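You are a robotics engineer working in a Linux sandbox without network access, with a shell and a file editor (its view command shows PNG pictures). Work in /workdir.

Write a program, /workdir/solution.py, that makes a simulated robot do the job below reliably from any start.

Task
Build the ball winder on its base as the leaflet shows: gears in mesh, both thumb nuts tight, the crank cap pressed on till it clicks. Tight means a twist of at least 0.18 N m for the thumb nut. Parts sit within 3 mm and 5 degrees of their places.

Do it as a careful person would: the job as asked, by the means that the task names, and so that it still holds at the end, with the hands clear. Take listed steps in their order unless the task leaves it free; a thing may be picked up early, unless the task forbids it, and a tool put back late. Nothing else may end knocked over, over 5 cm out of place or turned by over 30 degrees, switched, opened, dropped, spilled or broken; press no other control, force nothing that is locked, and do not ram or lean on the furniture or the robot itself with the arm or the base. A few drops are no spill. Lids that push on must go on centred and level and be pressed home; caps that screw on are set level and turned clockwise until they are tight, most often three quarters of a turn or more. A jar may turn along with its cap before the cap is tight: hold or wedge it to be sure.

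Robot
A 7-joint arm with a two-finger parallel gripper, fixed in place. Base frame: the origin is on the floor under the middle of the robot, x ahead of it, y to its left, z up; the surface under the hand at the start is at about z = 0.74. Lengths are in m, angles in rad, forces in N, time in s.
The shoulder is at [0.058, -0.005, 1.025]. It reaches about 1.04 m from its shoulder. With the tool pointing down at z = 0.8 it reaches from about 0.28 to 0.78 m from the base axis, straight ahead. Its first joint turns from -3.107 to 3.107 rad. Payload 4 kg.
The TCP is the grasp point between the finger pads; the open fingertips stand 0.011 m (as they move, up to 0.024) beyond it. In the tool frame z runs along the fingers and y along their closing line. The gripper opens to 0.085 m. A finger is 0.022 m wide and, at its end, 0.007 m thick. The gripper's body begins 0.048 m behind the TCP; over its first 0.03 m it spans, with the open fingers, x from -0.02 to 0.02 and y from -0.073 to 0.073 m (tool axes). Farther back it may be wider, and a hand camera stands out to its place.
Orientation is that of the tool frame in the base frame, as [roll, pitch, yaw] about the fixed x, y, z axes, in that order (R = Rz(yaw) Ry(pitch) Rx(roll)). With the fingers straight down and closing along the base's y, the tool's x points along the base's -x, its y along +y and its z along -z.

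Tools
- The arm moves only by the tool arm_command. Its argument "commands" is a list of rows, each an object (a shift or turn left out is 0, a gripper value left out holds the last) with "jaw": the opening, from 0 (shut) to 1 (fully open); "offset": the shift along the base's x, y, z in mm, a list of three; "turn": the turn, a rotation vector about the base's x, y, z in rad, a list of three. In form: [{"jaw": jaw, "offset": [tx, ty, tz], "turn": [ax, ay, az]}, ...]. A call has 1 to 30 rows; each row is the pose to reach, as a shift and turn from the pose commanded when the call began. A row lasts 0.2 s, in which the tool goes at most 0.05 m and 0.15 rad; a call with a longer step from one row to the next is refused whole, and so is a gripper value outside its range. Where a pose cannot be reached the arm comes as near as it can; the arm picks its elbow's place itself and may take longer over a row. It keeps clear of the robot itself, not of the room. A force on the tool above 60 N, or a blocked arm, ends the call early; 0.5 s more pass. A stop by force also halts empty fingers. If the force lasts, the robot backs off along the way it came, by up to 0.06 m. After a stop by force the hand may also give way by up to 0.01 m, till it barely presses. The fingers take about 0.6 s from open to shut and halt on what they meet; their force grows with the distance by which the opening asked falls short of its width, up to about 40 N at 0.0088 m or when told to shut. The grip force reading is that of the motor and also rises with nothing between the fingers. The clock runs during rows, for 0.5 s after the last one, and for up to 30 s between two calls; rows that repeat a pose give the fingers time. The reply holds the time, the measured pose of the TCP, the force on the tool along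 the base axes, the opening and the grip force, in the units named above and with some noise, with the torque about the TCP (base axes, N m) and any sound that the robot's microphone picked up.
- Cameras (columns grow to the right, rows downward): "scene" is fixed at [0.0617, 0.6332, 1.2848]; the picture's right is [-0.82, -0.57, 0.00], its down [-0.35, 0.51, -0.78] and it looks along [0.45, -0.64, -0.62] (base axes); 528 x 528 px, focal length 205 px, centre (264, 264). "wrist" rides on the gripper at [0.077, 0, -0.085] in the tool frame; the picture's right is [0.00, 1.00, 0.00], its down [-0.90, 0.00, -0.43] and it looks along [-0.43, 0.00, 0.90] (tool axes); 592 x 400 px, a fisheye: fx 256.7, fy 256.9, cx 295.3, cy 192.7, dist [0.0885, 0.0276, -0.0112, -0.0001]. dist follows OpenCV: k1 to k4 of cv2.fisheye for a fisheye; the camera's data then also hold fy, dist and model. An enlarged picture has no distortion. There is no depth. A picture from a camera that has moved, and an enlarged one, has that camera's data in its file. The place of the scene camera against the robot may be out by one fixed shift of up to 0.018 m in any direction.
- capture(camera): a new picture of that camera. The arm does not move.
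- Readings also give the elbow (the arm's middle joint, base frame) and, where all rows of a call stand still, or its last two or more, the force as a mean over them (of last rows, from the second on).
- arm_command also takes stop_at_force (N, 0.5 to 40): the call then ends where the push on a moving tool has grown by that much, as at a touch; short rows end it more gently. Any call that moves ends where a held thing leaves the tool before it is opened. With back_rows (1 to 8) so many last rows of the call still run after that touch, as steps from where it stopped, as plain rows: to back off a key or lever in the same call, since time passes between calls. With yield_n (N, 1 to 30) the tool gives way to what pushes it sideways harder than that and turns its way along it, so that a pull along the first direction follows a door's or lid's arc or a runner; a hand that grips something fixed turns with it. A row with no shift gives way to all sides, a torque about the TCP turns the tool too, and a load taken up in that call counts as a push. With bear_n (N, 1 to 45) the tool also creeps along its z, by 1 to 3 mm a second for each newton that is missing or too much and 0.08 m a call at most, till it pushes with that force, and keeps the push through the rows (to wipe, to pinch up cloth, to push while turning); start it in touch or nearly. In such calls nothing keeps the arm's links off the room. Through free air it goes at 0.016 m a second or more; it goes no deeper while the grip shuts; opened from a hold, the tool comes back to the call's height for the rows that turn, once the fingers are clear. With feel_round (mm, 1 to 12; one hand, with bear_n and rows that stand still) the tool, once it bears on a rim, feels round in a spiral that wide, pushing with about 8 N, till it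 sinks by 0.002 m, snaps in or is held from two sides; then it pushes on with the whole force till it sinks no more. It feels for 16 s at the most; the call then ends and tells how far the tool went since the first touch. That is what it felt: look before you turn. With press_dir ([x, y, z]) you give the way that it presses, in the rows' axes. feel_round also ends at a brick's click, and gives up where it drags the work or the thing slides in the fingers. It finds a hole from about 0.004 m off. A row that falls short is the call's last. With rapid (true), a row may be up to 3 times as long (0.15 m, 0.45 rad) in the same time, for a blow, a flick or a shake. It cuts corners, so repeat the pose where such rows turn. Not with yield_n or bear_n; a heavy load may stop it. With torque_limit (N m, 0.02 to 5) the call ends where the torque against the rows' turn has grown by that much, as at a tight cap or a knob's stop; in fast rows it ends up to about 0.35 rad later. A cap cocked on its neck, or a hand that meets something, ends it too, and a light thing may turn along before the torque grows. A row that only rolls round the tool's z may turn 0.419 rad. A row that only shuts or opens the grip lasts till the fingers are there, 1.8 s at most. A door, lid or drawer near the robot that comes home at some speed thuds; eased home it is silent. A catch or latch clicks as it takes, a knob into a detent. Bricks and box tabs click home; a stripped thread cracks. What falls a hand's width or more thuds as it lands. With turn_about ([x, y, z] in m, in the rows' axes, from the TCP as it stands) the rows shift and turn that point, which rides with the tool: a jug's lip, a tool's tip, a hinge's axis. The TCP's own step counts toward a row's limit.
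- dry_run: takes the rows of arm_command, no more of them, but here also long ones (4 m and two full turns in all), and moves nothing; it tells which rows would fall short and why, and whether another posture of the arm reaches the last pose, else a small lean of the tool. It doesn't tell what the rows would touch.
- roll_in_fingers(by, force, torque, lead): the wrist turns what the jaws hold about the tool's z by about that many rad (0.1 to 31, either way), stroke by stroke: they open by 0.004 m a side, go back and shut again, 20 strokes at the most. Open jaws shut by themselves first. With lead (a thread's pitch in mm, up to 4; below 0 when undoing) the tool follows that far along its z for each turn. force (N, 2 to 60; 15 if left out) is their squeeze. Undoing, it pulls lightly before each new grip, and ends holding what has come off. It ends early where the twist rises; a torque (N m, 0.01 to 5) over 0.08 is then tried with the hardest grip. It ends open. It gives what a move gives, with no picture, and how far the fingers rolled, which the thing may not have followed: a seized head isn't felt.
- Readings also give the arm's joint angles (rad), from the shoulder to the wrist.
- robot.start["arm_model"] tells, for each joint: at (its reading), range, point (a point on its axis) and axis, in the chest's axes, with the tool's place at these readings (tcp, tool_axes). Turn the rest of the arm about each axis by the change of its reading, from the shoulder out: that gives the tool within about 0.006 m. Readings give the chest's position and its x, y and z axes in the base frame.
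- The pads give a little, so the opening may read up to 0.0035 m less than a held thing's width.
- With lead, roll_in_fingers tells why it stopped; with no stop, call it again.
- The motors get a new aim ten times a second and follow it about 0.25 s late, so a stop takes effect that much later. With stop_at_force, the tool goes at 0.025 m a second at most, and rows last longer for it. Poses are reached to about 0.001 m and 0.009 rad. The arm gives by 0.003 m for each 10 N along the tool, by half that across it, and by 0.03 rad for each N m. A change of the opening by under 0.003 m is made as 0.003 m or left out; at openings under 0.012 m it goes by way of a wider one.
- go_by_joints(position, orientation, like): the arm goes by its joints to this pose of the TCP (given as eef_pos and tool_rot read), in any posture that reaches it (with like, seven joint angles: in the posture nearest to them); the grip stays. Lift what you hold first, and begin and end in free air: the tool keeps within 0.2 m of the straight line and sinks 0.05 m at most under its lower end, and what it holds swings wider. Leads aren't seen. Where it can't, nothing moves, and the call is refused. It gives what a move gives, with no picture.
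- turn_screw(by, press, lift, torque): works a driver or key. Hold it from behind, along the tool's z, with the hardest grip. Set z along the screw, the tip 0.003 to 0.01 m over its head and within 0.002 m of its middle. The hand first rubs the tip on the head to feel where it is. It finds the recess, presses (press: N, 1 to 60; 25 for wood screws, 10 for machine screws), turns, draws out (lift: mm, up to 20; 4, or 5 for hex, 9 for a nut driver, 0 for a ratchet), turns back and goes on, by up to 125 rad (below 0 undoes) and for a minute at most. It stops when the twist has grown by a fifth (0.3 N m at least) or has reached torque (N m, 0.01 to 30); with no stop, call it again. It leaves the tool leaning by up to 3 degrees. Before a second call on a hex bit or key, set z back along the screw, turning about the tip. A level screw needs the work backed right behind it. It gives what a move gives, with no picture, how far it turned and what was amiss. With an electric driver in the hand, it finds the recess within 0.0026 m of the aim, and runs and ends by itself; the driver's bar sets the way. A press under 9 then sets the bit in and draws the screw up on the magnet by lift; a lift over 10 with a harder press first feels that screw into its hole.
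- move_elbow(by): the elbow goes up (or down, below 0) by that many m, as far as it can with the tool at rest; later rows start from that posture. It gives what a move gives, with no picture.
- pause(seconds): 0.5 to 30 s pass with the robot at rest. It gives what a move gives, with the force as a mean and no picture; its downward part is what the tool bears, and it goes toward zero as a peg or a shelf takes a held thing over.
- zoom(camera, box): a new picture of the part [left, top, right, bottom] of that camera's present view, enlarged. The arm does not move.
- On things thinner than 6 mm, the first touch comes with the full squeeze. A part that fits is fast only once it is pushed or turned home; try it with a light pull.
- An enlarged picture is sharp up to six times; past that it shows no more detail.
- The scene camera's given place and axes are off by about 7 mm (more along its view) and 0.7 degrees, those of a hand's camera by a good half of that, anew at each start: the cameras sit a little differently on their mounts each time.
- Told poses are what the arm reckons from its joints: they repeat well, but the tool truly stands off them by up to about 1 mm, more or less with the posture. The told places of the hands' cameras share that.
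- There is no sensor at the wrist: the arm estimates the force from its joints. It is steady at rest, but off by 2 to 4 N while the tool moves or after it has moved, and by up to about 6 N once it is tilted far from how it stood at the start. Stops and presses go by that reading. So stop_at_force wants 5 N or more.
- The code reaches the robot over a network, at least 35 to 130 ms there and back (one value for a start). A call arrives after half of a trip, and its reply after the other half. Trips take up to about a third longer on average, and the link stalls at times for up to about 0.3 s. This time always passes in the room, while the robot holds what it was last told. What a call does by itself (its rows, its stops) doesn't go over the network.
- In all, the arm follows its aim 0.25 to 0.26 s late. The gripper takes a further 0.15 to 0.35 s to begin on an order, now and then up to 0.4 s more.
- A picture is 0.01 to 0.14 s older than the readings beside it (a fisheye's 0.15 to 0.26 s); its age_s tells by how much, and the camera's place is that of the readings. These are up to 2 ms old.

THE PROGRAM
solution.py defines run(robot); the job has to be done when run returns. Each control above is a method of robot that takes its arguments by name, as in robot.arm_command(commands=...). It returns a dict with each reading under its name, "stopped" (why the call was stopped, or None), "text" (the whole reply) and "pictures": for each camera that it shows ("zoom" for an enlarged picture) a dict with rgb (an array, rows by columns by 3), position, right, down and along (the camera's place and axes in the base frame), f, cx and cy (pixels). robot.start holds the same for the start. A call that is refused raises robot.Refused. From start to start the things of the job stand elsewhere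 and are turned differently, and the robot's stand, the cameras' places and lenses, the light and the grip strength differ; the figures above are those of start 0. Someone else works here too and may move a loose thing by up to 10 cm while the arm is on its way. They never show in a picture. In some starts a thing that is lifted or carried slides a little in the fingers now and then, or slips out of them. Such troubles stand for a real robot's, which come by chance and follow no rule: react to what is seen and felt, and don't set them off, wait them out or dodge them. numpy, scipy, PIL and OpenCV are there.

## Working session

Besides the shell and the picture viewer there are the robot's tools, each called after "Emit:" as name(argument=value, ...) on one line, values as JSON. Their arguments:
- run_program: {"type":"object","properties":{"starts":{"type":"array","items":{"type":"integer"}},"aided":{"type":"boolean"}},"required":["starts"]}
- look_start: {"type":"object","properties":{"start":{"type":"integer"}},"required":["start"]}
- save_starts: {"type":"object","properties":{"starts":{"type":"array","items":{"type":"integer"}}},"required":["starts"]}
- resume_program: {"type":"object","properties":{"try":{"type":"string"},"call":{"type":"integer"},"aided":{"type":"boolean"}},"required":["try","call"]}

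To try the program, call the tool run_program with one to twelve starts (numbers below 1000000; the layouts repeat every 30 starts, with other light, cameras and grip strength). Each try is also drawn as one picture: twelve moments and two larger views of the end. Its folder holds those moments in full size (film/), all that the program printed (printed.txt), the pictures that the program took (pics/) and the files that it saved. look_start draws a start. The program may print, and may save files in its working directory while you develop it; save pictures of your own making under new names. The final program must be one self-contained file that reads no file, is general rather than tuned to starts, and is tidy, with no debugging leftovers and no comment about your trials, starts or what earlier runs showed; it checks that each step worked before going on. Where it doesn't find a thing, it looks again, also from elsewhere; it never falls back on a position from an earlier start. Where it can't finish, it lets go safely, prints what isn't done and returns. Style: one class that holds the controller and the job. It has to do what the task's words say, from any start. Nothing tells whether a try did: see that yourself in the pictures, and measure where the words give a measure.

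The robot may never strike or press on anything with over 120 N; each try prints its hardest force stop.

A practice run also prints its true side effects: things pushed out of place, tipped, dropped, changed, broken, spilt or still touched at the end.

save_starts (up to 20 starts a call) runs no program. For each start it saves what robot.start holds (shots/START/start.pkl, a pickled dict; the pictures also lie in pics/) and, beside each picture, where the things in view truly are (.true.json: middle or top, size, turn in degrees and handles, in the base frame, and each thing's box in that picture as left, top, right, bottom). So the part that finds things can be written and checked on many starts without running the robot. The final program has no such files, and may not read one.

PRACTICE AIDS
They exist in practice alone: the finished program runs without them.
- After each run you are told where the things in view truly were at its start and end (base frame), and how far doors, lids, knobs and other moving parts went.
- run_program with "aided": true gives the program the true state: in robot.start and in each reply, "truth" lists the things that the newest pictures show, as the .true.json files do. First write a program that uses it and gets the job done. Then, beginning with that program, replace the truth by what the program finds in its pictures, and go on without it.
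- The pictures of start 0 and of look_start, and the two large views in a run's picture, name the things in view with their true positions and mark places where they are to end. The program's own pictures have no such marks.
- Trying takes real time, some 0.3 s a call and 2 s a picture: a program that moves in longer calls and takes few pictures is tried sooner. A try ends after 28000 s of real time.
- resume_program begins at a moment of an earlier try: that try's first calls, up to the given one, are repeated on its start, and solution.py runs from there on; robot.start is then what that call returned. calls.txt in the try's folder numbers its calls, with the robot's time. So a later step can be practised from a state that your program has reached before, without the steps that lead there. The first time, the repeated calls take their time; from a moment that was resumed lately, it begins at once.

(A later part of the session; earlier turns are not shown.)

Emit:
run_program(starts=[2,3,4,7], aided=true)

```text
start 2: the program ran to its end; ended at 1346 s after 764 calls; force stops 0; side effects: none; picture: runs/025_start2/film.png
truly, at the start (base frame, m): large gear middle [0.546, -0.054, 0.76], turned 55.0 degrees; middle gear middle [0.652, -0.155, 0.75], turned 171.0 degrees; small gear middle [0.496, -0.24, 0.76], turned -77.0 degrees; bridge plate middle [0.745, -0.25, 0.754], turned -107.0 degrees; spacer middle [0.406, -0.626, 0.752], turned 59.0 degrees; spacer middle [0.323, -0.473, 0.752], turned 96.0 degrees; crank middle [0.605, -0.486, 0.764], turned 19.0 degrees; winding cone middle [0.464, -0.578, 0.784], turned -166.0 degrees; yarn guide middle [0.211, -0.684, 0.791], turned -99.0 degrees; thumb nut middle [0.23, -0.583,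 0.747], turned 108.0 degrees; thumb nut middle [0.197, -0.795, 0.747], turned -158.0 degrees; crank cap middle [0.349, -0.612, 0.748], turned -21.0 degrees
truly, at the end (base frame, m): large gear middle [0.452, -0.446, 0.779], turned -33.0 degrees; middle gear middle [0.497, -0.401, 0.768], turned -146.0 degrees; small gear middle [0.524, -0.374, 0.778], turned 170.0 degrees; bridge plate middle [0.563, -0.383, 0.776], turned -125.0 degrees; spacer middle [0.403, -0.495, 0.768], turned 53.0 degrees; spacer middle [0.565, -0.332, 0.768], turned 98.0 degrees; crank middle [0.605, -0.486, 0.764], turned 19.0 degrees; winding cone middle [0.464, -0.578, 0.784], turned -166.0 degrees; yarn guide middle [0.211, -0.684, 0.791], turned -99.0 degrees; thumb nut middle [0.23, -0.583, 0.747], turned 108.0 degrees; crank cap middle [0.349, -0.612, 0.748], turned -21.0 degrees; leaflet middle [0.712, -0.586, 0.873], turned -135.0 degrees; plate rest middle [0.745, -0.25, 0.746], turned -107.0 degrees
solution.py:1305: UserWarning: Gimbal lock detected. Setting third angle to zero since it is not possible to uniquely determine all angles.
  thing = min(options, key=lambda t: (t.kind != kind, stands(t.pose), to_polar(t.pose)[0]))
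RuntimeError: gave up
cpu 252 calls 764 time 1345.5

start 3: the program ran to its end; ended at 663 s after 317 calls; force stops 0; side effects: none; picture: runs/025_start3/film.png
truly, at the start (base frame, m): large gear middle [0.441, 0.216, 0.76], turned -108.0 degrees; middle gear middle [0.54, 0.448, 0.75], turned 178.0 degrees; small gear middle [0.613, 0.344, 0.76], turned 28.0 degrees; bridge plate middle [0.76, 0.34, 0.754], turned -90.0 degrees; spacer middle [0.919, -0.136, 0.752], turned 43.0 degrees; spacer middle [0.704, -0.28, 0.752], turned 21.0 degrees; crank middle [0.521, -0.226, 0.764], turned 69.0 degrees; winding cone middle [0.532, 0.056, 0.784], turned 122.0 degrees; yarn guide middle [0.766, -0.207, 0.791], turned -59.0 degrees; thumb nut middle [0.689, -0.194, 0.747], turned -101.0 degrees; thumb nut middle [0.583, -0.127, 0.747], turned 178.0 degrees; crank cap middle [0.344, -0.111, 0.748], turned 121.0 degrees; leaflet middle [0.907, 0.133, 0.873], turned -91.0 degrees
truly, at the end (base frame, m): middle gear middle [0.635, 0.118, 0.768], turned 137.0 degrees; small gear middle [0.635, 0.156, 0.778], turned 125.0 degrees; bridge plate middle [0.76, 0.34, 0.754], turned -90.0 degrees; spacer middle [0.919, -0.136, 0.752], turned 43.0 degrees; spacer middle [0.635, -0.015, 0.768], turned -9.0 degrees; crank middle [0.521, -0.226, 0.764], turned 69.0 degrees; winding cone middle [0.532, 0.056, 0.784], turned 122.0 degrees; yarn guide middle [0.766, -0.207, 0.791], turned -59.0 degrees; thumb nut middle [0.689, -0.194, 0.747], turned -101.0 degrees; thumb nut middle [0.583, -0.127, 0.747], turned 178.0 degrees; crank cap middle [0.344, -0.111, 0.748], turned 121.0 degrees; leaflet middle [0.907, 0.133, 0.873], turned -91.0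 degrees
RuntimeError: gave up
cpu 166 calls 317 time 662.8

start 4: the program ran to its end; ended at 1024 s after 577 calls; force stops 0; side effects: none; picture: runs/025_start4/film.png
truly, at the start (base frame, m): large gear middle [0.558, 0.202, 0.76], turned 128.0 degrees; middle gear middle [0.399, 0.073, 0.75], turned -85.0 degrees; small gear middle [0.567, 0.315, 0.76], turned -125.0 degrees; bridge plate middle [0.71, 0.24, 0.754], turned -90.0 degrees; spacer middle [0.598, -0.383, 0.752], turned 73.0 degrees; spacer middle [0.644, -0.318, 0.752], turned -144.0 degrees; crank middle [0.439, -0.183, 0.764], turned 148.0 degrees; winding cone middle [0.675, -0.242, 0.784], turned -178.0 degrees; yarn guide middle [0.521, -0.284, 0.791], turned -92.0 degrees; thumb nut middle [0.509, -0.021, 0.747], turned -135.0 degrees; thumb nut middle [0.817, -0.316, 0.747], turned 58.0 degrees; crank cap middle [0.322, -0.258, 0.748], turned -19.0 degrees; leaflet middle [0.865, -0.007, 0.873], turned -91.0 degrees; plate rest middle [0.71, 0.24, 0.746], turned -90.0 degrees
truly, at the end (base frame, m): large gear middle [0.585, -0.045, 0.778], turned 90.0 degrees; middle gear middle [0.585, 0.018, 0.768], turned -161.0 degrees; small gear middle [0.585, 0.056, 0.778], turned -144.0 degrees; bridge plate middle [0.71, 0.24, 0.754], turned -90.0 degrees; spacer middle [0.586, -0.115, 0.768], turned 40.0 degrees; spacer middle [0.416, -0.28, 0.748], turned -135.0 degrees; crank middle [0.439, -0.183, 0.764], turned 148.0 degrees; winding cone middle [0.675, -0.242, 0.784], turned -178.0 degrees; yarn guide middle [0.521, -0.284, 0.791], turned -92.0 degrees; thumb nut middle [0.509, -0.021, 0.747], turned -135.0 degrees; crank cap middle [0.322, -0.258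, 0.748], turned -19.0 degrees
solution.py:1305: UserWarning: Gimbal lock detected. Setting third angle to zero since it is not possible to uniquely determine all angles.
  thing = min(options, key=lambda t: (t.kind != kind, stands(t.pose), to_polar(t.pose)[0]))
RuntimeError: gave up
cpu 195 calls 577 time 1024.0

start 7: the program ran to its end; ended at 1176 s after 677 calls; force stops 0; side effects: none; picture: runs/025_start7/film.png
truly, at the start (base frame, m): large gear middle [0.567, 0.431, 0.76], turned 87.0 degrees; middle gear middle [0.744, 0.519, 0.75], turned -31.0 degrees; small gear middle [0.458, 0.541, 0.76], turned -14.0 degrees; bridge plate middle [0.692, 0.281, 0.754], turned -92.0 degrees; spacer middle [0.51, -0.172, 0.752], turned -56.0 degrees; spacer middle [0.425, -0.207, 0.752], turned 137.0 degrees; crank middle [0.597, -0.364, 0.764], turned -128.0 degrees; winding cone middle [0.778, -0.298, 0.784], turned 170.0 degrees; yarn guide middle [0.678, -0.302, 0.791], turned -117.0 degrees; thumb nut middle [0.681, -0.019, 0.747], turned -68.0 degrees; crank cap middle [0.474, 0.158, 0.748], turned -66.0 degrees
truly, at the end (base frame, m): large gear middle [0.585, 0.055, 0.778], turned 0.0 degrees; middle gear middle [0.585, 0.118, 0.768], turned 21.0 degrees; bridge plate middle [0.583, 0.101, 0.792], turned -91.0 degrees; spacer middle [0.585, -0.015, 0.768], turned 107.0 degrees; crank middle [0.597, -0.364, 0.764], turned -128.0 degrees; winding cone middle [0.778, -0.298, 0.784], turned 170.0 degrees; yarn guide middle [0.678, -0.302, 0.791], turned -117.0 degrees; thumb nut middle [0.477, -0.112, 0.753], turned 74.0 degrees; crank cap middle [0.474, 0.158, 0.748], turned -66.0 degrees; leaflet middle [0.864, 0.104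, 0.873], turned -91.0 degrees
RuntimeError: gave up
cpu 225 calls 677 time 1176.4
```

```bash
cd /workdir && python brief.py 025
```

```text
##### 025_start2
-- large large 2
[45] DROP large [ 1 -9 110]
[58] measured large 0.85 [ 472.38 -403.69 774.32] 26 -6 TRUE large [463, -405, 793] 26
[58] take large [570 -45 806 54 12 -0] 36 False 41
[62] put down large 0 [503 -16 774 1 -14 -0 ]
[73] take large [499 -16 774 -14 -0 0 ] 36 True 0
[79] TROUBLE the large has slipped out of the fingers
[86] take large [500 -16 774 -13 -0 0 ] 36 True 0
[101] confirm large 0.92 [ 0.44 -0.27 0.54] -0.2
-- spacer right 0
[167] DROP spacer [152 -64 58]
[175] take spacer [714 -61 772 -43 -0 -0 ] 30 True 24
[189] confirm spacer 0.93 [ 0.29 -0.4 -0.41] 0.0
-- spacer left 0
[198] measured spacer 0.9 [ 313.5 -500.84 748.78] 90 5 TRUE spacer [319, -491, 748] 90
[198] take spacer [555 -62 769 -55 -1 -2] 30 False 411
[202] put down spacer 90 [468 -24 769 -5 -1 -0 ]
[217] measured spacer 0.89 [ 497.5 -196.47 748.46] 87 9 TRUE spacer [487, -191, 748] 90
[217] take spacer [466 -24 769 -6 2 6] 30 False 433
[221] put down spacer 90 [465 -24 769 -5 6 -0 ]
[237] measured spacer 0.88 [ 496.17 -196.55 748.16] 86 5 TRUE spacer [486, -191, 748] 90
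[237] take spacer [466 -23 769 -6 2 -5] 30 False 431
[241] put down spacer 90 [465 -24 769 -5 6 -0 ]
[258] measured spacer 0.89 [ 497.2 -197.12 748.68] 88 6 TRUE spacer [487, -191, 748] 90
[258] take spacer [468 -24 769 -7 -3 6] 30 False 436
[262] put down spacer 90 [468 -24 769 -5 -1 -0 ]
[278] measured spacer 0.87 [ 496.82 -197.11 748.8 ] 86 -27 TRUE spacer [487, -191, 748] 90
[278] take spacer [466 -23 770 -7 1 -4 ] 30 False 414
[282] put down spacer 90 [465 -24 769 -5 6 -0 ]
[290] TROUBLE the spacer could not be set up for mounting
[302] measured spacer 0.88 [ 477.25 -184.17 749.63] 92 8 TRUE spacer [487, -191, 748] 90
[302] take spacer [468 -24 769 -5 -0 7] 30 False 433
[306] put down spacer 90 [491 -24 769 -5 1 -0 ]
[322] measured spacer 0.88 [ 497.84 -198.06 749.89] 94 8 TRUE spacer [508, -204, 748] 90
[322] take spacer [493 -24 769 -4 -2 6] 30 False 438
[326] put down spacer 90 [491 -24 769 -5 1 -0 ]
[341] measured spacer 0.89 [ 518.47 -209.21 748.6 ] 86 9 TRUE spacer [508, -204, 748] 90
[341] take spacer [491 -24 770 -5 2 6] 30 False 427
[345] put down spacer 90 [465 -24 769 -5 6 -0 ]
[361] measured spacer 0.9 [ 497.54 -197.51 748.75] 88 -33 TRUE spacer [487, -192, 748] 90
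[361] take spacer [469 -24 769 -6 -2 1] 30 False 404
[365] put down spacer 90 [468 -24 769 -5 -1 -0 ]
[381] measured spacer 0.88 [ 476.51 -184.89 749.22] 92 4 TRUE spacer [487, -191, 748] 90
[381] take spacer [467 -24 769 -5 -1 4] 30 False 418
[385] put down spacer 90 [491 -24 769 -5 1 -0 ]
[392] TROUBLE the spacer could not be set up for mounting
[404] measured spacer 0.89 [ 518.63 -209.29 748.77] 87 5 TRUE spacer [508, -204, 748] 90
[404] take spacer [491 -24 770 -6 2 -5] 30 False 426
[408] put down spacer 90 [465 -24 769 -5 6 -0 ]
[423] measured spacer 0.88 [ 476.65 -184.56 750.07] 94 6 TRUE spacer [487, -191, 748] 90
[423] take spacer [468 -24 770 -5 -2 5] 30 False 425
[427] put down spacer 90 [491 -24 769 -5 1 -0 ]
[443] measured spacer 0.89 [ 498.71 -196.64 749.48] 92 40 TRUE spacer [509, -203, 748] 90
[443] take spacer [493 -24 769 -6 -0 -4] 30 False 414
[447] put down spacer 90 [491 -24 769 -5 1 -0 ]
[463] measured spacer 0.88 [ 498.63 -196.22 749.98] 93 -32 TRUE spacer [509, -203, 748] 90
[463] take spacer [493 -24 770 -6 -2 -1] 30 False 397
[467] put down spacer 90 [491 -24 769 -5 1 -0 ]
[483] measured spacer 0.89 [ 518.48 -208.39 748.36] 87 6 TRUE spacer [508, -203, 748] 90
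[483] take spacer [491 -23 769 -6 2 -6] 30 False 438
[487] put down spacer 90 [465 -24 769 -5 6 -0 ]
[495] TROUBLE the spacer could not be set up for mounting
[507] measured spacer 0.86 [ 477.19 -184.78 749.7 ] 93 9 TRUE spacer [487, -191, 748] 90
[507] take spacer [468 -24 769 -3 -1 6] 30 False 434
[511] put down spacer 90 [491 -24 769 -5 1 -0 ]
[526] measured spacer 0.87 [ 498.02 -196.91 750.68] 95 3 TRUE spacer [508, -204, 748] 90
[526] take spacer [490 -24 770 -8 2 5 ] 30 False 423
[530] put down spacer 90 [489 -24 769 -5 8 -0 ]
[546] measured spacer 0.89 [ 518.2 -209.64 749.16] 87 -28 TRUE spacer [508, -204, 748] 90
[546] take spacer [491 -24 770 -5 2 -2] 30 False 400
[550] put down spacer 90 [465 -24 769 -5 6 -0 ]
[565] measured spacer 0.88 [ 497.33 -197.01 748.71] 86 8 TRUE spacer [487, -191, 748] 90
[565] take spacer [466 -24 770 -7 1 5] 30 False 420
[569] put down spacer 90 [465 -24 769 -5 6 -0 ]
[585] measured spacer 0.88 [ 476.27 -185.64 750. ] 93 8 TRUE spacer [487, -192, 748] 90
[585] take spacer [468 -24 770 -4 -2 6 ] 30 False 430
[589] put down spacer 90 [491 -24 769 -5 1 -0 ]
[597] TROUBLE the spacer could not be set up for mounting
[609] measured spacer 0.88 [ 498.21 -198.38 749.68] 92 39 TRUE spacer [508, -204, 748] 90
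[609] take spacer [493 -24 769 -5 -1 -6] 30 False 428
[613] put down spacer 90 [491 -24 769 -5 1 -0 ]
[629] measured spacer 0.89 [ 497.46 -196.76 749.87] 93 40 TRUE spacer [508, -203, 748] 90
[629] take spacer [492 -24 770 -6 -1 -4] 30 False 414
[633] put down spacer 90 [491 -24 769 -5 1 -0 ]
[649] measured spacer 0.88 [ 498.03 -197.47 749.39] 92 -29 TRUE spacer [508, -204, 748] 90
[649] take spacer [502 -24 767 -4 -28 0] 30 False 119
[653] put down spacer 5 [486 -23 763 38 58 -0 ]
[663] take spacer [501 -22 772 7 -0 0 ] 30 True 22
[679] confirm spacer 0.86 [ 0.42 0.23 -0.13] 0.0
-- plate None 24
[690] measured plate 0.03 [ 725.51 -338.58 758.73] 65 82 TRUE plate [745, -250, 754] 0
[705] survey
[708] take plate [728 -20 768 -87 -0 3 ] 52 True 28
[715] DROP plate [-76 32 101 ]
[728] measured plate 0.58 [ 562.68 -378.98 765.49] 12 56 TRUE plate [563, -383, 776] 9
[728] TROUBLE there is no room to grip the plate
[740] measured plate 0.56 [ 561.98 -380.85 770.85] 40 57 TRUE plate [563, -383, 776] 9
[740] TROUBLE there is no room to grip the plate
[752] measured plate 0.56 [ 565.63 -375.74 771.65] 43 57 TRUE plate [563, -383, 776] 9
[752] TROUBLE there is no room to grip the plate
[764] measured plate 0.58 [ 562.79 -378.81 769.19] 38 56 TRUE plate [563, -383, 776] 9
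[764] TROUBLE there is no room to grip the plate
RuntimeError: gave up
last step plate None 24
##### 025_start3
-- large large 2
[44] DROP large [-14 -49 123]
[58] measured large 0.85 [535.18 172.72 748.57] 13 -6 TRUE large [531, 172, 768] 11
[58] take large [501 20 782 -25 -1 1] 36 False 6
[62] put down large 0 [463 21 774 -6 -14 -0 ]
[72] take large [458 21 774 -6 -0 0 ] 36 True 0
[87] confirm large 0.85 [0.16 0.24 0.14] -0.1
-- middle middle 2
[97] DROP middle [-37 -0 111]
[110] measured middle 0.8 [599.57 113.04 778.12] 141 -3 TRUE middle [605, 109, 769] 141
[110] take middle [557 11 786 -47 -29 1] 60 False 659
[114] put down middle 140 [468 22 770 7 -28 0 ]
[132] measured middle 0.82 [486.85 172.5 762.46] 143 -59 TRUE middle [493, 175, 753] 141
[132] take middle [473 22 771 12 -44 -13] 60 False 280
[136] put down middle 40 [449 22 767 -37 58 -0 ]
[151] take middle [457 22 774 22 -0 0 ] 30 True 3
[169] confirm middle 0.79 [ 0.12 -0.4 -0.36] 0.5
-- small small 2
[179] DROP small [-77 0 112]
[192] measured small 0.68 [645.08 189.86 774.73] 102 7 TRUE small [650, 209, 770] 102
[192] take small [625 19 788 59 -25 3] 45 False 227
[196] put down small 18 [667 30 764 -0 59 -0 ]
[201] TROUBLE the arm stopped on its way: None
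[201] put down small 18 [667 31 764 5 58 -0]
[221] take small [676 32 774 0 -0 0 ] 36 True 8
[227] TROUBLE the arm stopped on its way: None
[227] put down small 0 [679 30 773 0 -0 -0]
[243] take small [680 30 774 -0 -0 0 ] 36 True 8
[249] TROUBLE the arm stopped on its way: None
[249] put down small 0 [679 30 774 0 -0 0 ]
[265] take small [679 30 774 -0 -0 0 ] 36 True 8
[280] confirm small 0.63 [ 0.34 -0.39 1.46] -0.4
-- spacer left 0
[298] TROUBLE the arm stopped on its way: None
[307] TROUBLE the arm stopped on its way: None
[309] TROUBLE the arm stopped on its way: None
[311] TROUBLE the arm stopped on its way: None
[317] TROUBLE the arm stopped on its way: None
RuntimeError: gave up
last step spacer left 0
##### 025_start4
-- middle middle 2
[58] TROUBLE the fingers did not close on the middle
[65] take middle [380 1 774 -0 -0 -0 ] 30 True 4
[78] confirm middle 0.83 [ 0.13 -0.37 -0.02] 0.1
-- small small 2
[88] DROP small [-98 5 105]
[96] take small [630 5 774 -9 0 0 ] 36 True 8
[111] confirm small 0.7 [0.37 0.39 0.65] -0.6
-- spacer right 0
[121] DROP spacer [238 21 59]
[133] take spacer [596 -23 772 -6 0 -0 ] 30 True 22
[149] confirm spacer 0.84 [ 0.41 0.09 -0.14] -0.0
-- spacer left 0
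[159] DROP spacer [-50 32 110]
[173] measured spacer 0.82 [694.53 75.46 749.27] 93 10 TRUE spacer [707, 77, 748] 90
[173] take spacer [648 6 769 -1 5 3 ] 30 False 427
[177] put down spacer 90 [449 -38 769 -6 8 0 ]
[194] measured spacer 0.85 [ 407.86 -271.81 749.78] 94 -9 TRUE spacer [417, -280, 748] 90
[194] take spacer [454 -38 769 -7 -3 6] 30 False 440
[198] put down spacer 90 [451 -38 769 -6 1 -0 ]
[213] measured spacer 0.87 [ 424.1 -288.93 748.39] 88 -44 TRUE spacer [416, -281, 748] 90
[213] take spacer [454 -38 769 -4 -3 1] 30 False 404
[217] put down spacer 90 [428 -37 769 -7 -1 -0 ]
[233] measured spacer 0.89 [ 406.87 -271.48 748.23] 88 29 TRUE spacer [399, -263, 748] 90
[233] take spacer [429 -37 769 -7 -2 1 ] 30 False 404
[237] put down spacer 90 [428 -37 769 -7 -1 -0 ]
[253] measured spacer 0.88 [ 390.26 -254.66 749.03] 92 -11 TRUE spacer [399, -263, 748] 90
[253] take spacer [429 -38 769 -8 -1 5 ] 30 False 428
[257] put down spacer 90 [451 -38 769 -6 1 -0 ]
[265] TROUBLE the spacer could not be set up for mounting
[278] measured spacer 0.86 [ 423.73 -288.97 748.07] 88 64 TRUE spacer [417, -280, 748] 90
[278] take spacer [454 -37 769 -10 -3 -7] 30 False 450
[282] put down spacer 90 [428 -37 769 -7 -1 -0 ]
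[298] measured spacer 0.88 [ 390.75 -253.99 748.78] 92 -7 TRUE spacer [400, -262, 748] 90
[298] take spacer [429 -37 769 -7 -0 -6] 30 False 439
[302] put down spacer 90 [451 -38 769 -6 1 -0 ]
[317] measured spacer 0.89 [ 424.69 -287.89 748.19] 88 32 TRUE spacer [417, -280, 748] 90
[317] take spacer [453 -38 769 -5 -2 -0] 30 False 398
[321] put down spacer 90 [428 -37 769 -7 -1 -0 ]
[337] measured spacer 0.87 [ 390.8 -254.26 749.06] 92 -11 TRUE spacer [400, -263, 748] 90
[337] take spacer [429 -37 769 -6 -0 3] 30 False 413
[341] put down spacer 90 [451 -38 769 -6 1 -0 ]
[357] measured spacer 0.87 [ 424.19 -288.09 748.19] 87 30 TRUE spacer [417, -280, 748] 90
[357] take spacer [451 -38 769 -5 3 1] 30 False 403
[361] put down spacer 90 [425 -37 769 -7 6 -0 ]
[369] TROUBLE the spacer could not be set up for mounting
[382] measured spacer 0.88 [ 406.33 -271.62 748.18] 88 28 TRUE spacer [399, -263, 748] 90
[382] take spacer [429 -37 769 -7 -2 1] 30 False 405
[386] put down spacer 90 [428 -37 769 -7 -1 -0 ]
[402] measured spacer 0.87 [ 407.73 -271.34 748.38] 88 30 TRUE spacer [400, -263, 748] 90
[402] take spacer [430 -37 769 -5 -3 1] 30 False 404
[406] put down spacer 90 [428 -37 769 -7 -1 -0 ]
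[422] measured spacer 0.87 [ 390.59 -254.43 749.21] 92 -13 TRUE spacer [400, -263, 748] 90
[422] take spacer [429 -37 769 -8 -1 3] 30 False 413
[426] put down spacer 90 [451 -38 769 -6 1 -0 ]
[442] measured spacer 0.89 [ 424.39 -289.14 748.31] 88 28 TRUE spacer [417, -280, 748] 90
[442] take spacer [454 -38 769 -8 -3 0] 30 False 398
[446] put down spacer 90 [428 -37 769 -7 -1 -0 ]
[462] measured spacer 0.87 [ 406.4 -271.68 748.39] 87 65 TRUE spacer [399, -263, 748] 90
[462] take spacer [427 -37 769 -9 3 -6] 30 False 443
[466] put down spacer 90 [425 -37 769 -7 6 -0 ]
[474] TROUBLE the spacer could not be set up for mounting
[487] measured spacer 0.87 [ 390.48 -253.1 749.05] 92 -9 TRUE spacer [399, -262, 748] 90
[487] take spacer [428 -37 769 -8 -1 -7] 30 False 443
[491] put down spacer 90 [451 -38 769 -6 1 -0 ]
[507] measured spacer 0.89 [ 424.22 -287.38 748.21] 87 26 TRUE spacer [417, -279, 748] 90
[507] take spacer [450 -38 769 -8 3 2] 30 False 415
[511] put down spacer 90 [425 -37 769 -7 6 -0 ]
[527] measured spacer 0.88 [ 407.51 -271.08 748.2 ] 87 93 TRUE spacer [400, -263, 748] 90
[527] take spacer [427 -37 769 -7 3 -3] 30 False 417
[531] put down spacer 90 [425 -37 769 -7 6 -0 ]
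[546] measured spacer 0.88 [ 408.26 -270.16 748.2 ] 87 27 TRUE spacer [400, -262, 748] 90
[546] take spacer [427 -37 769 -5 3 5] 30 False 433
[550] put down spacer 90 [425 -37 769 -7 6 -0 ]
[565] measured spacer 0.88 [ 390.47 -254.86 748.29] 90 -9 TRUE spacer [400, -263, 748] 90
[565] take spacer [428 -38 769 -7 0 5] 30 False 434
[569] put down spacer 90 [451 -38 769 -6 1 -0 ]
[577] TROUBLE the spacer could not be set up for mounting
RuntimeError: gave up
last step spacer left 0
##### 025_start7
-- large large 2
[43] DROP large [-105 23 106]
[56] measured large 0.86 [644.52 196.87 766.49] 16 -15 TRUE large [644, 190, 787] 16
[56] take large [616 18 800 87 1 0] 36 False 8
[60] put down large 0 [623 32 774 -2 -14 -0 ]
[71] take large [620 33 774 -18 0 0 ] 36 True 0
[86] confirm large 0.9 [0.26 0.06 0.04] -0.4
-- nut right 29
[209] DROP nut [117 56 77]
[222] measured nut 0.88 [617.44 -25.52 767.28] 76 14 TRUE nut [610, -26, 769] 77
[222] take nut [559 -2 784 -4 -15 8] 38 False 475
[226] put down nut 90 [457 -15 769 0 -1 -0 ]
[246] measured nut 0.83 [ 505.72 -114.15 752.66] 88 9 TRUE nut [497, -114, 753] 90
[246] take nut [451 -14 773 0 -2 -6] 38 False 407
[250] put down nut 90 [450 -15 772 0 -1 -0 ]
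[267] measured nut 0.84 [ 505.6 -110.95 752.42] 88 -75 TRUE nut [498, -110, 753] 90
[267] take nut [450 -14 769 -0 -3 1] 38 False 375
[271] put down nut 90 [450 -15 769 0 -1 -0 ]
[289] measured nut 0.84 [ 505.18 -117.27 752.77] 87 6 TRUE nut [497, -117, 753] 90
[289] take nut [449 -14 770 1 3 -4 ] 38 False 395
[293] put down nut 90 [428 -15 769 0 6 -0 ]
[311] measured nut 0.84 [ 485.54 -110.72 752.46] 87 -1 TRUE nut [478, -110, 753] 90
[311] take nut [428 -14 770 0 2 2] 38 False 381
[315] put down nut 90 [428 -15 769 0 6 -0 ]
[327] TROUBLE the nut could not be set up for mounting
[339] measured nut 0.83 [ 484.25 -116.5 752.88] 87 11 TRUE nut [476, -116, 753] 90
[339] take nut [429 -15 770 -0 2 3] 38 False 387
[343] put down nut 90 [428 -15 769 0 6 -0 ]
[363] measured nut 0.84 [ 484.76 -114.57 752.71] 88 15 TRUE nut [477, -115, 753] 90
[363] take nut [430 -15 770 2 -2 2 ] 38 False 380
[367] put down nut 90 [430 -15 769 0 -1 -0 ]
[387] measured nut 0.83 [ 484.62 -114.69 752.12] 87 -31 TRUE nut [477, -114, 753] 90
[387] take nut [428 -15 769 0 3 1] 38 False 381
[391] put down nut 90 [428 -15 769 0 6 -0 ]
[408] measured nut 0.85 [ 485.46 -111.78 752.58] 87 -4 TRUE nut [478, -111, 753] 90
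[408] take nut [428 -15 773 1 3 6] 38 False 405
[412] put down nut 90 [427 -15 772 0 6 -0 ]
[429] measured nut 0.85 [ 484.1 -116.42 752.59] 88 42 TRUE nut [476, -116, 753] 90
[429] take nut [430 -15 769 1 -3 4 ] 38 False 395
[433] put down nut 90 [430 -15 769 0 -1 -0 ]
[442] TROUBLE the nut could not be set up for mounting
[454] measured nut 0.84 [ 485.03 -114.45 752.31] 88 12 TRUE nut [477, -114, 753] 90
[454] take nut [431 -15 769 0 -2 2] 38 False 386
[458] put down nut 90 [430 -15 769 0 -1 -0 ]
[478] measured nut 0.85 [ 485.58 -114.41 752.8 ] 89 -2 TRUE nut [477, -114, 753] 90
[478] take nut [431 -15 770 1 -2 3] 38 False 385
[482] put down nut 90 [430 -15 769 0 -1 -0 ]
[500] measured nut 0.85 [ 484.49 -114.16 752.78] 87 -26 TRUE nut [476, -114, 753] 90
[500] take nut [428 -14 770 0 3 -3] 38 False 389
[504] put down nut 90 [428 -15 769 0 6 -0 ]
[521] measured nut 0.84 [ 485.32 -110.41 752.53] 88 -25 TRUE nut [477, -110, 753] 90
[521] take nut [430 -14 769 -0 -3 -4] 38 False 396
[525] put down nut 90 [430 -15 769 0 -1 -0 ]
[545] measured nut 0.83 [ 483.91 -117.32 751.71] 88 -29 TRUE nut [476, -117, 753] 90
[545] take nut [430 -15 769 2 -3 0] 38 False 375
[549] put down nut 90 [430 -15 769 0 -1 -0 ]
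[558] TROUBLE the nut could not be set up for mounting
[570] measured nut 0.84 [ 485.23 -114.19 752.8 ] 86 11 TRUE nut [477, -114, 753] 90
[570] take nut [429 -15 770 -1 2 3] 38 False 384
[574] put down nut 90 [428 -15 769 0 6 -0 ]
[592] measured nut 0.85 [ 484.88 -114.25 752.4 ] 88 -36 TRUE nut [477, -114, 753] 90
[592] take nut [431 -15 773 2 -2 7] 38 False 412
[596] put down nut 90 [430 -15 772 0 -1 -0 ]
[614] measured nut 0.85 [490.49 -92.65 752.14] 88 -29 TRUE nut [483, -92, 753] 90
[614] take nut [431 -12 769 -2 -3 -0] 38 False 374
[618] put down nut 90 [430 -15 769 0 -1 -0 ]
[638] measured nut 0.85 [ 485.63 -111.32 752.63] 87 8 TRUE nut [478, -111, 753] 90
[638] take nut [428 -14 773 1 2 -6] 38 False 404
[642] put down nut 90 [427 -15 772 0 6 -0 ]
[662] measured nut 0.84 [ 488.37 -102.96 752.93] 88 30 TRUE nut [480, -103, 753] 90
[662] take nut [431 -13 770 -1 -3 0] 38 False 369
[666] put down nut 90 [430 -15 769 0 -1 -0 ]
[677] TROUBLE the nut could not be set up for mounting
RuntimeError: gave up
last step nut right 29
```

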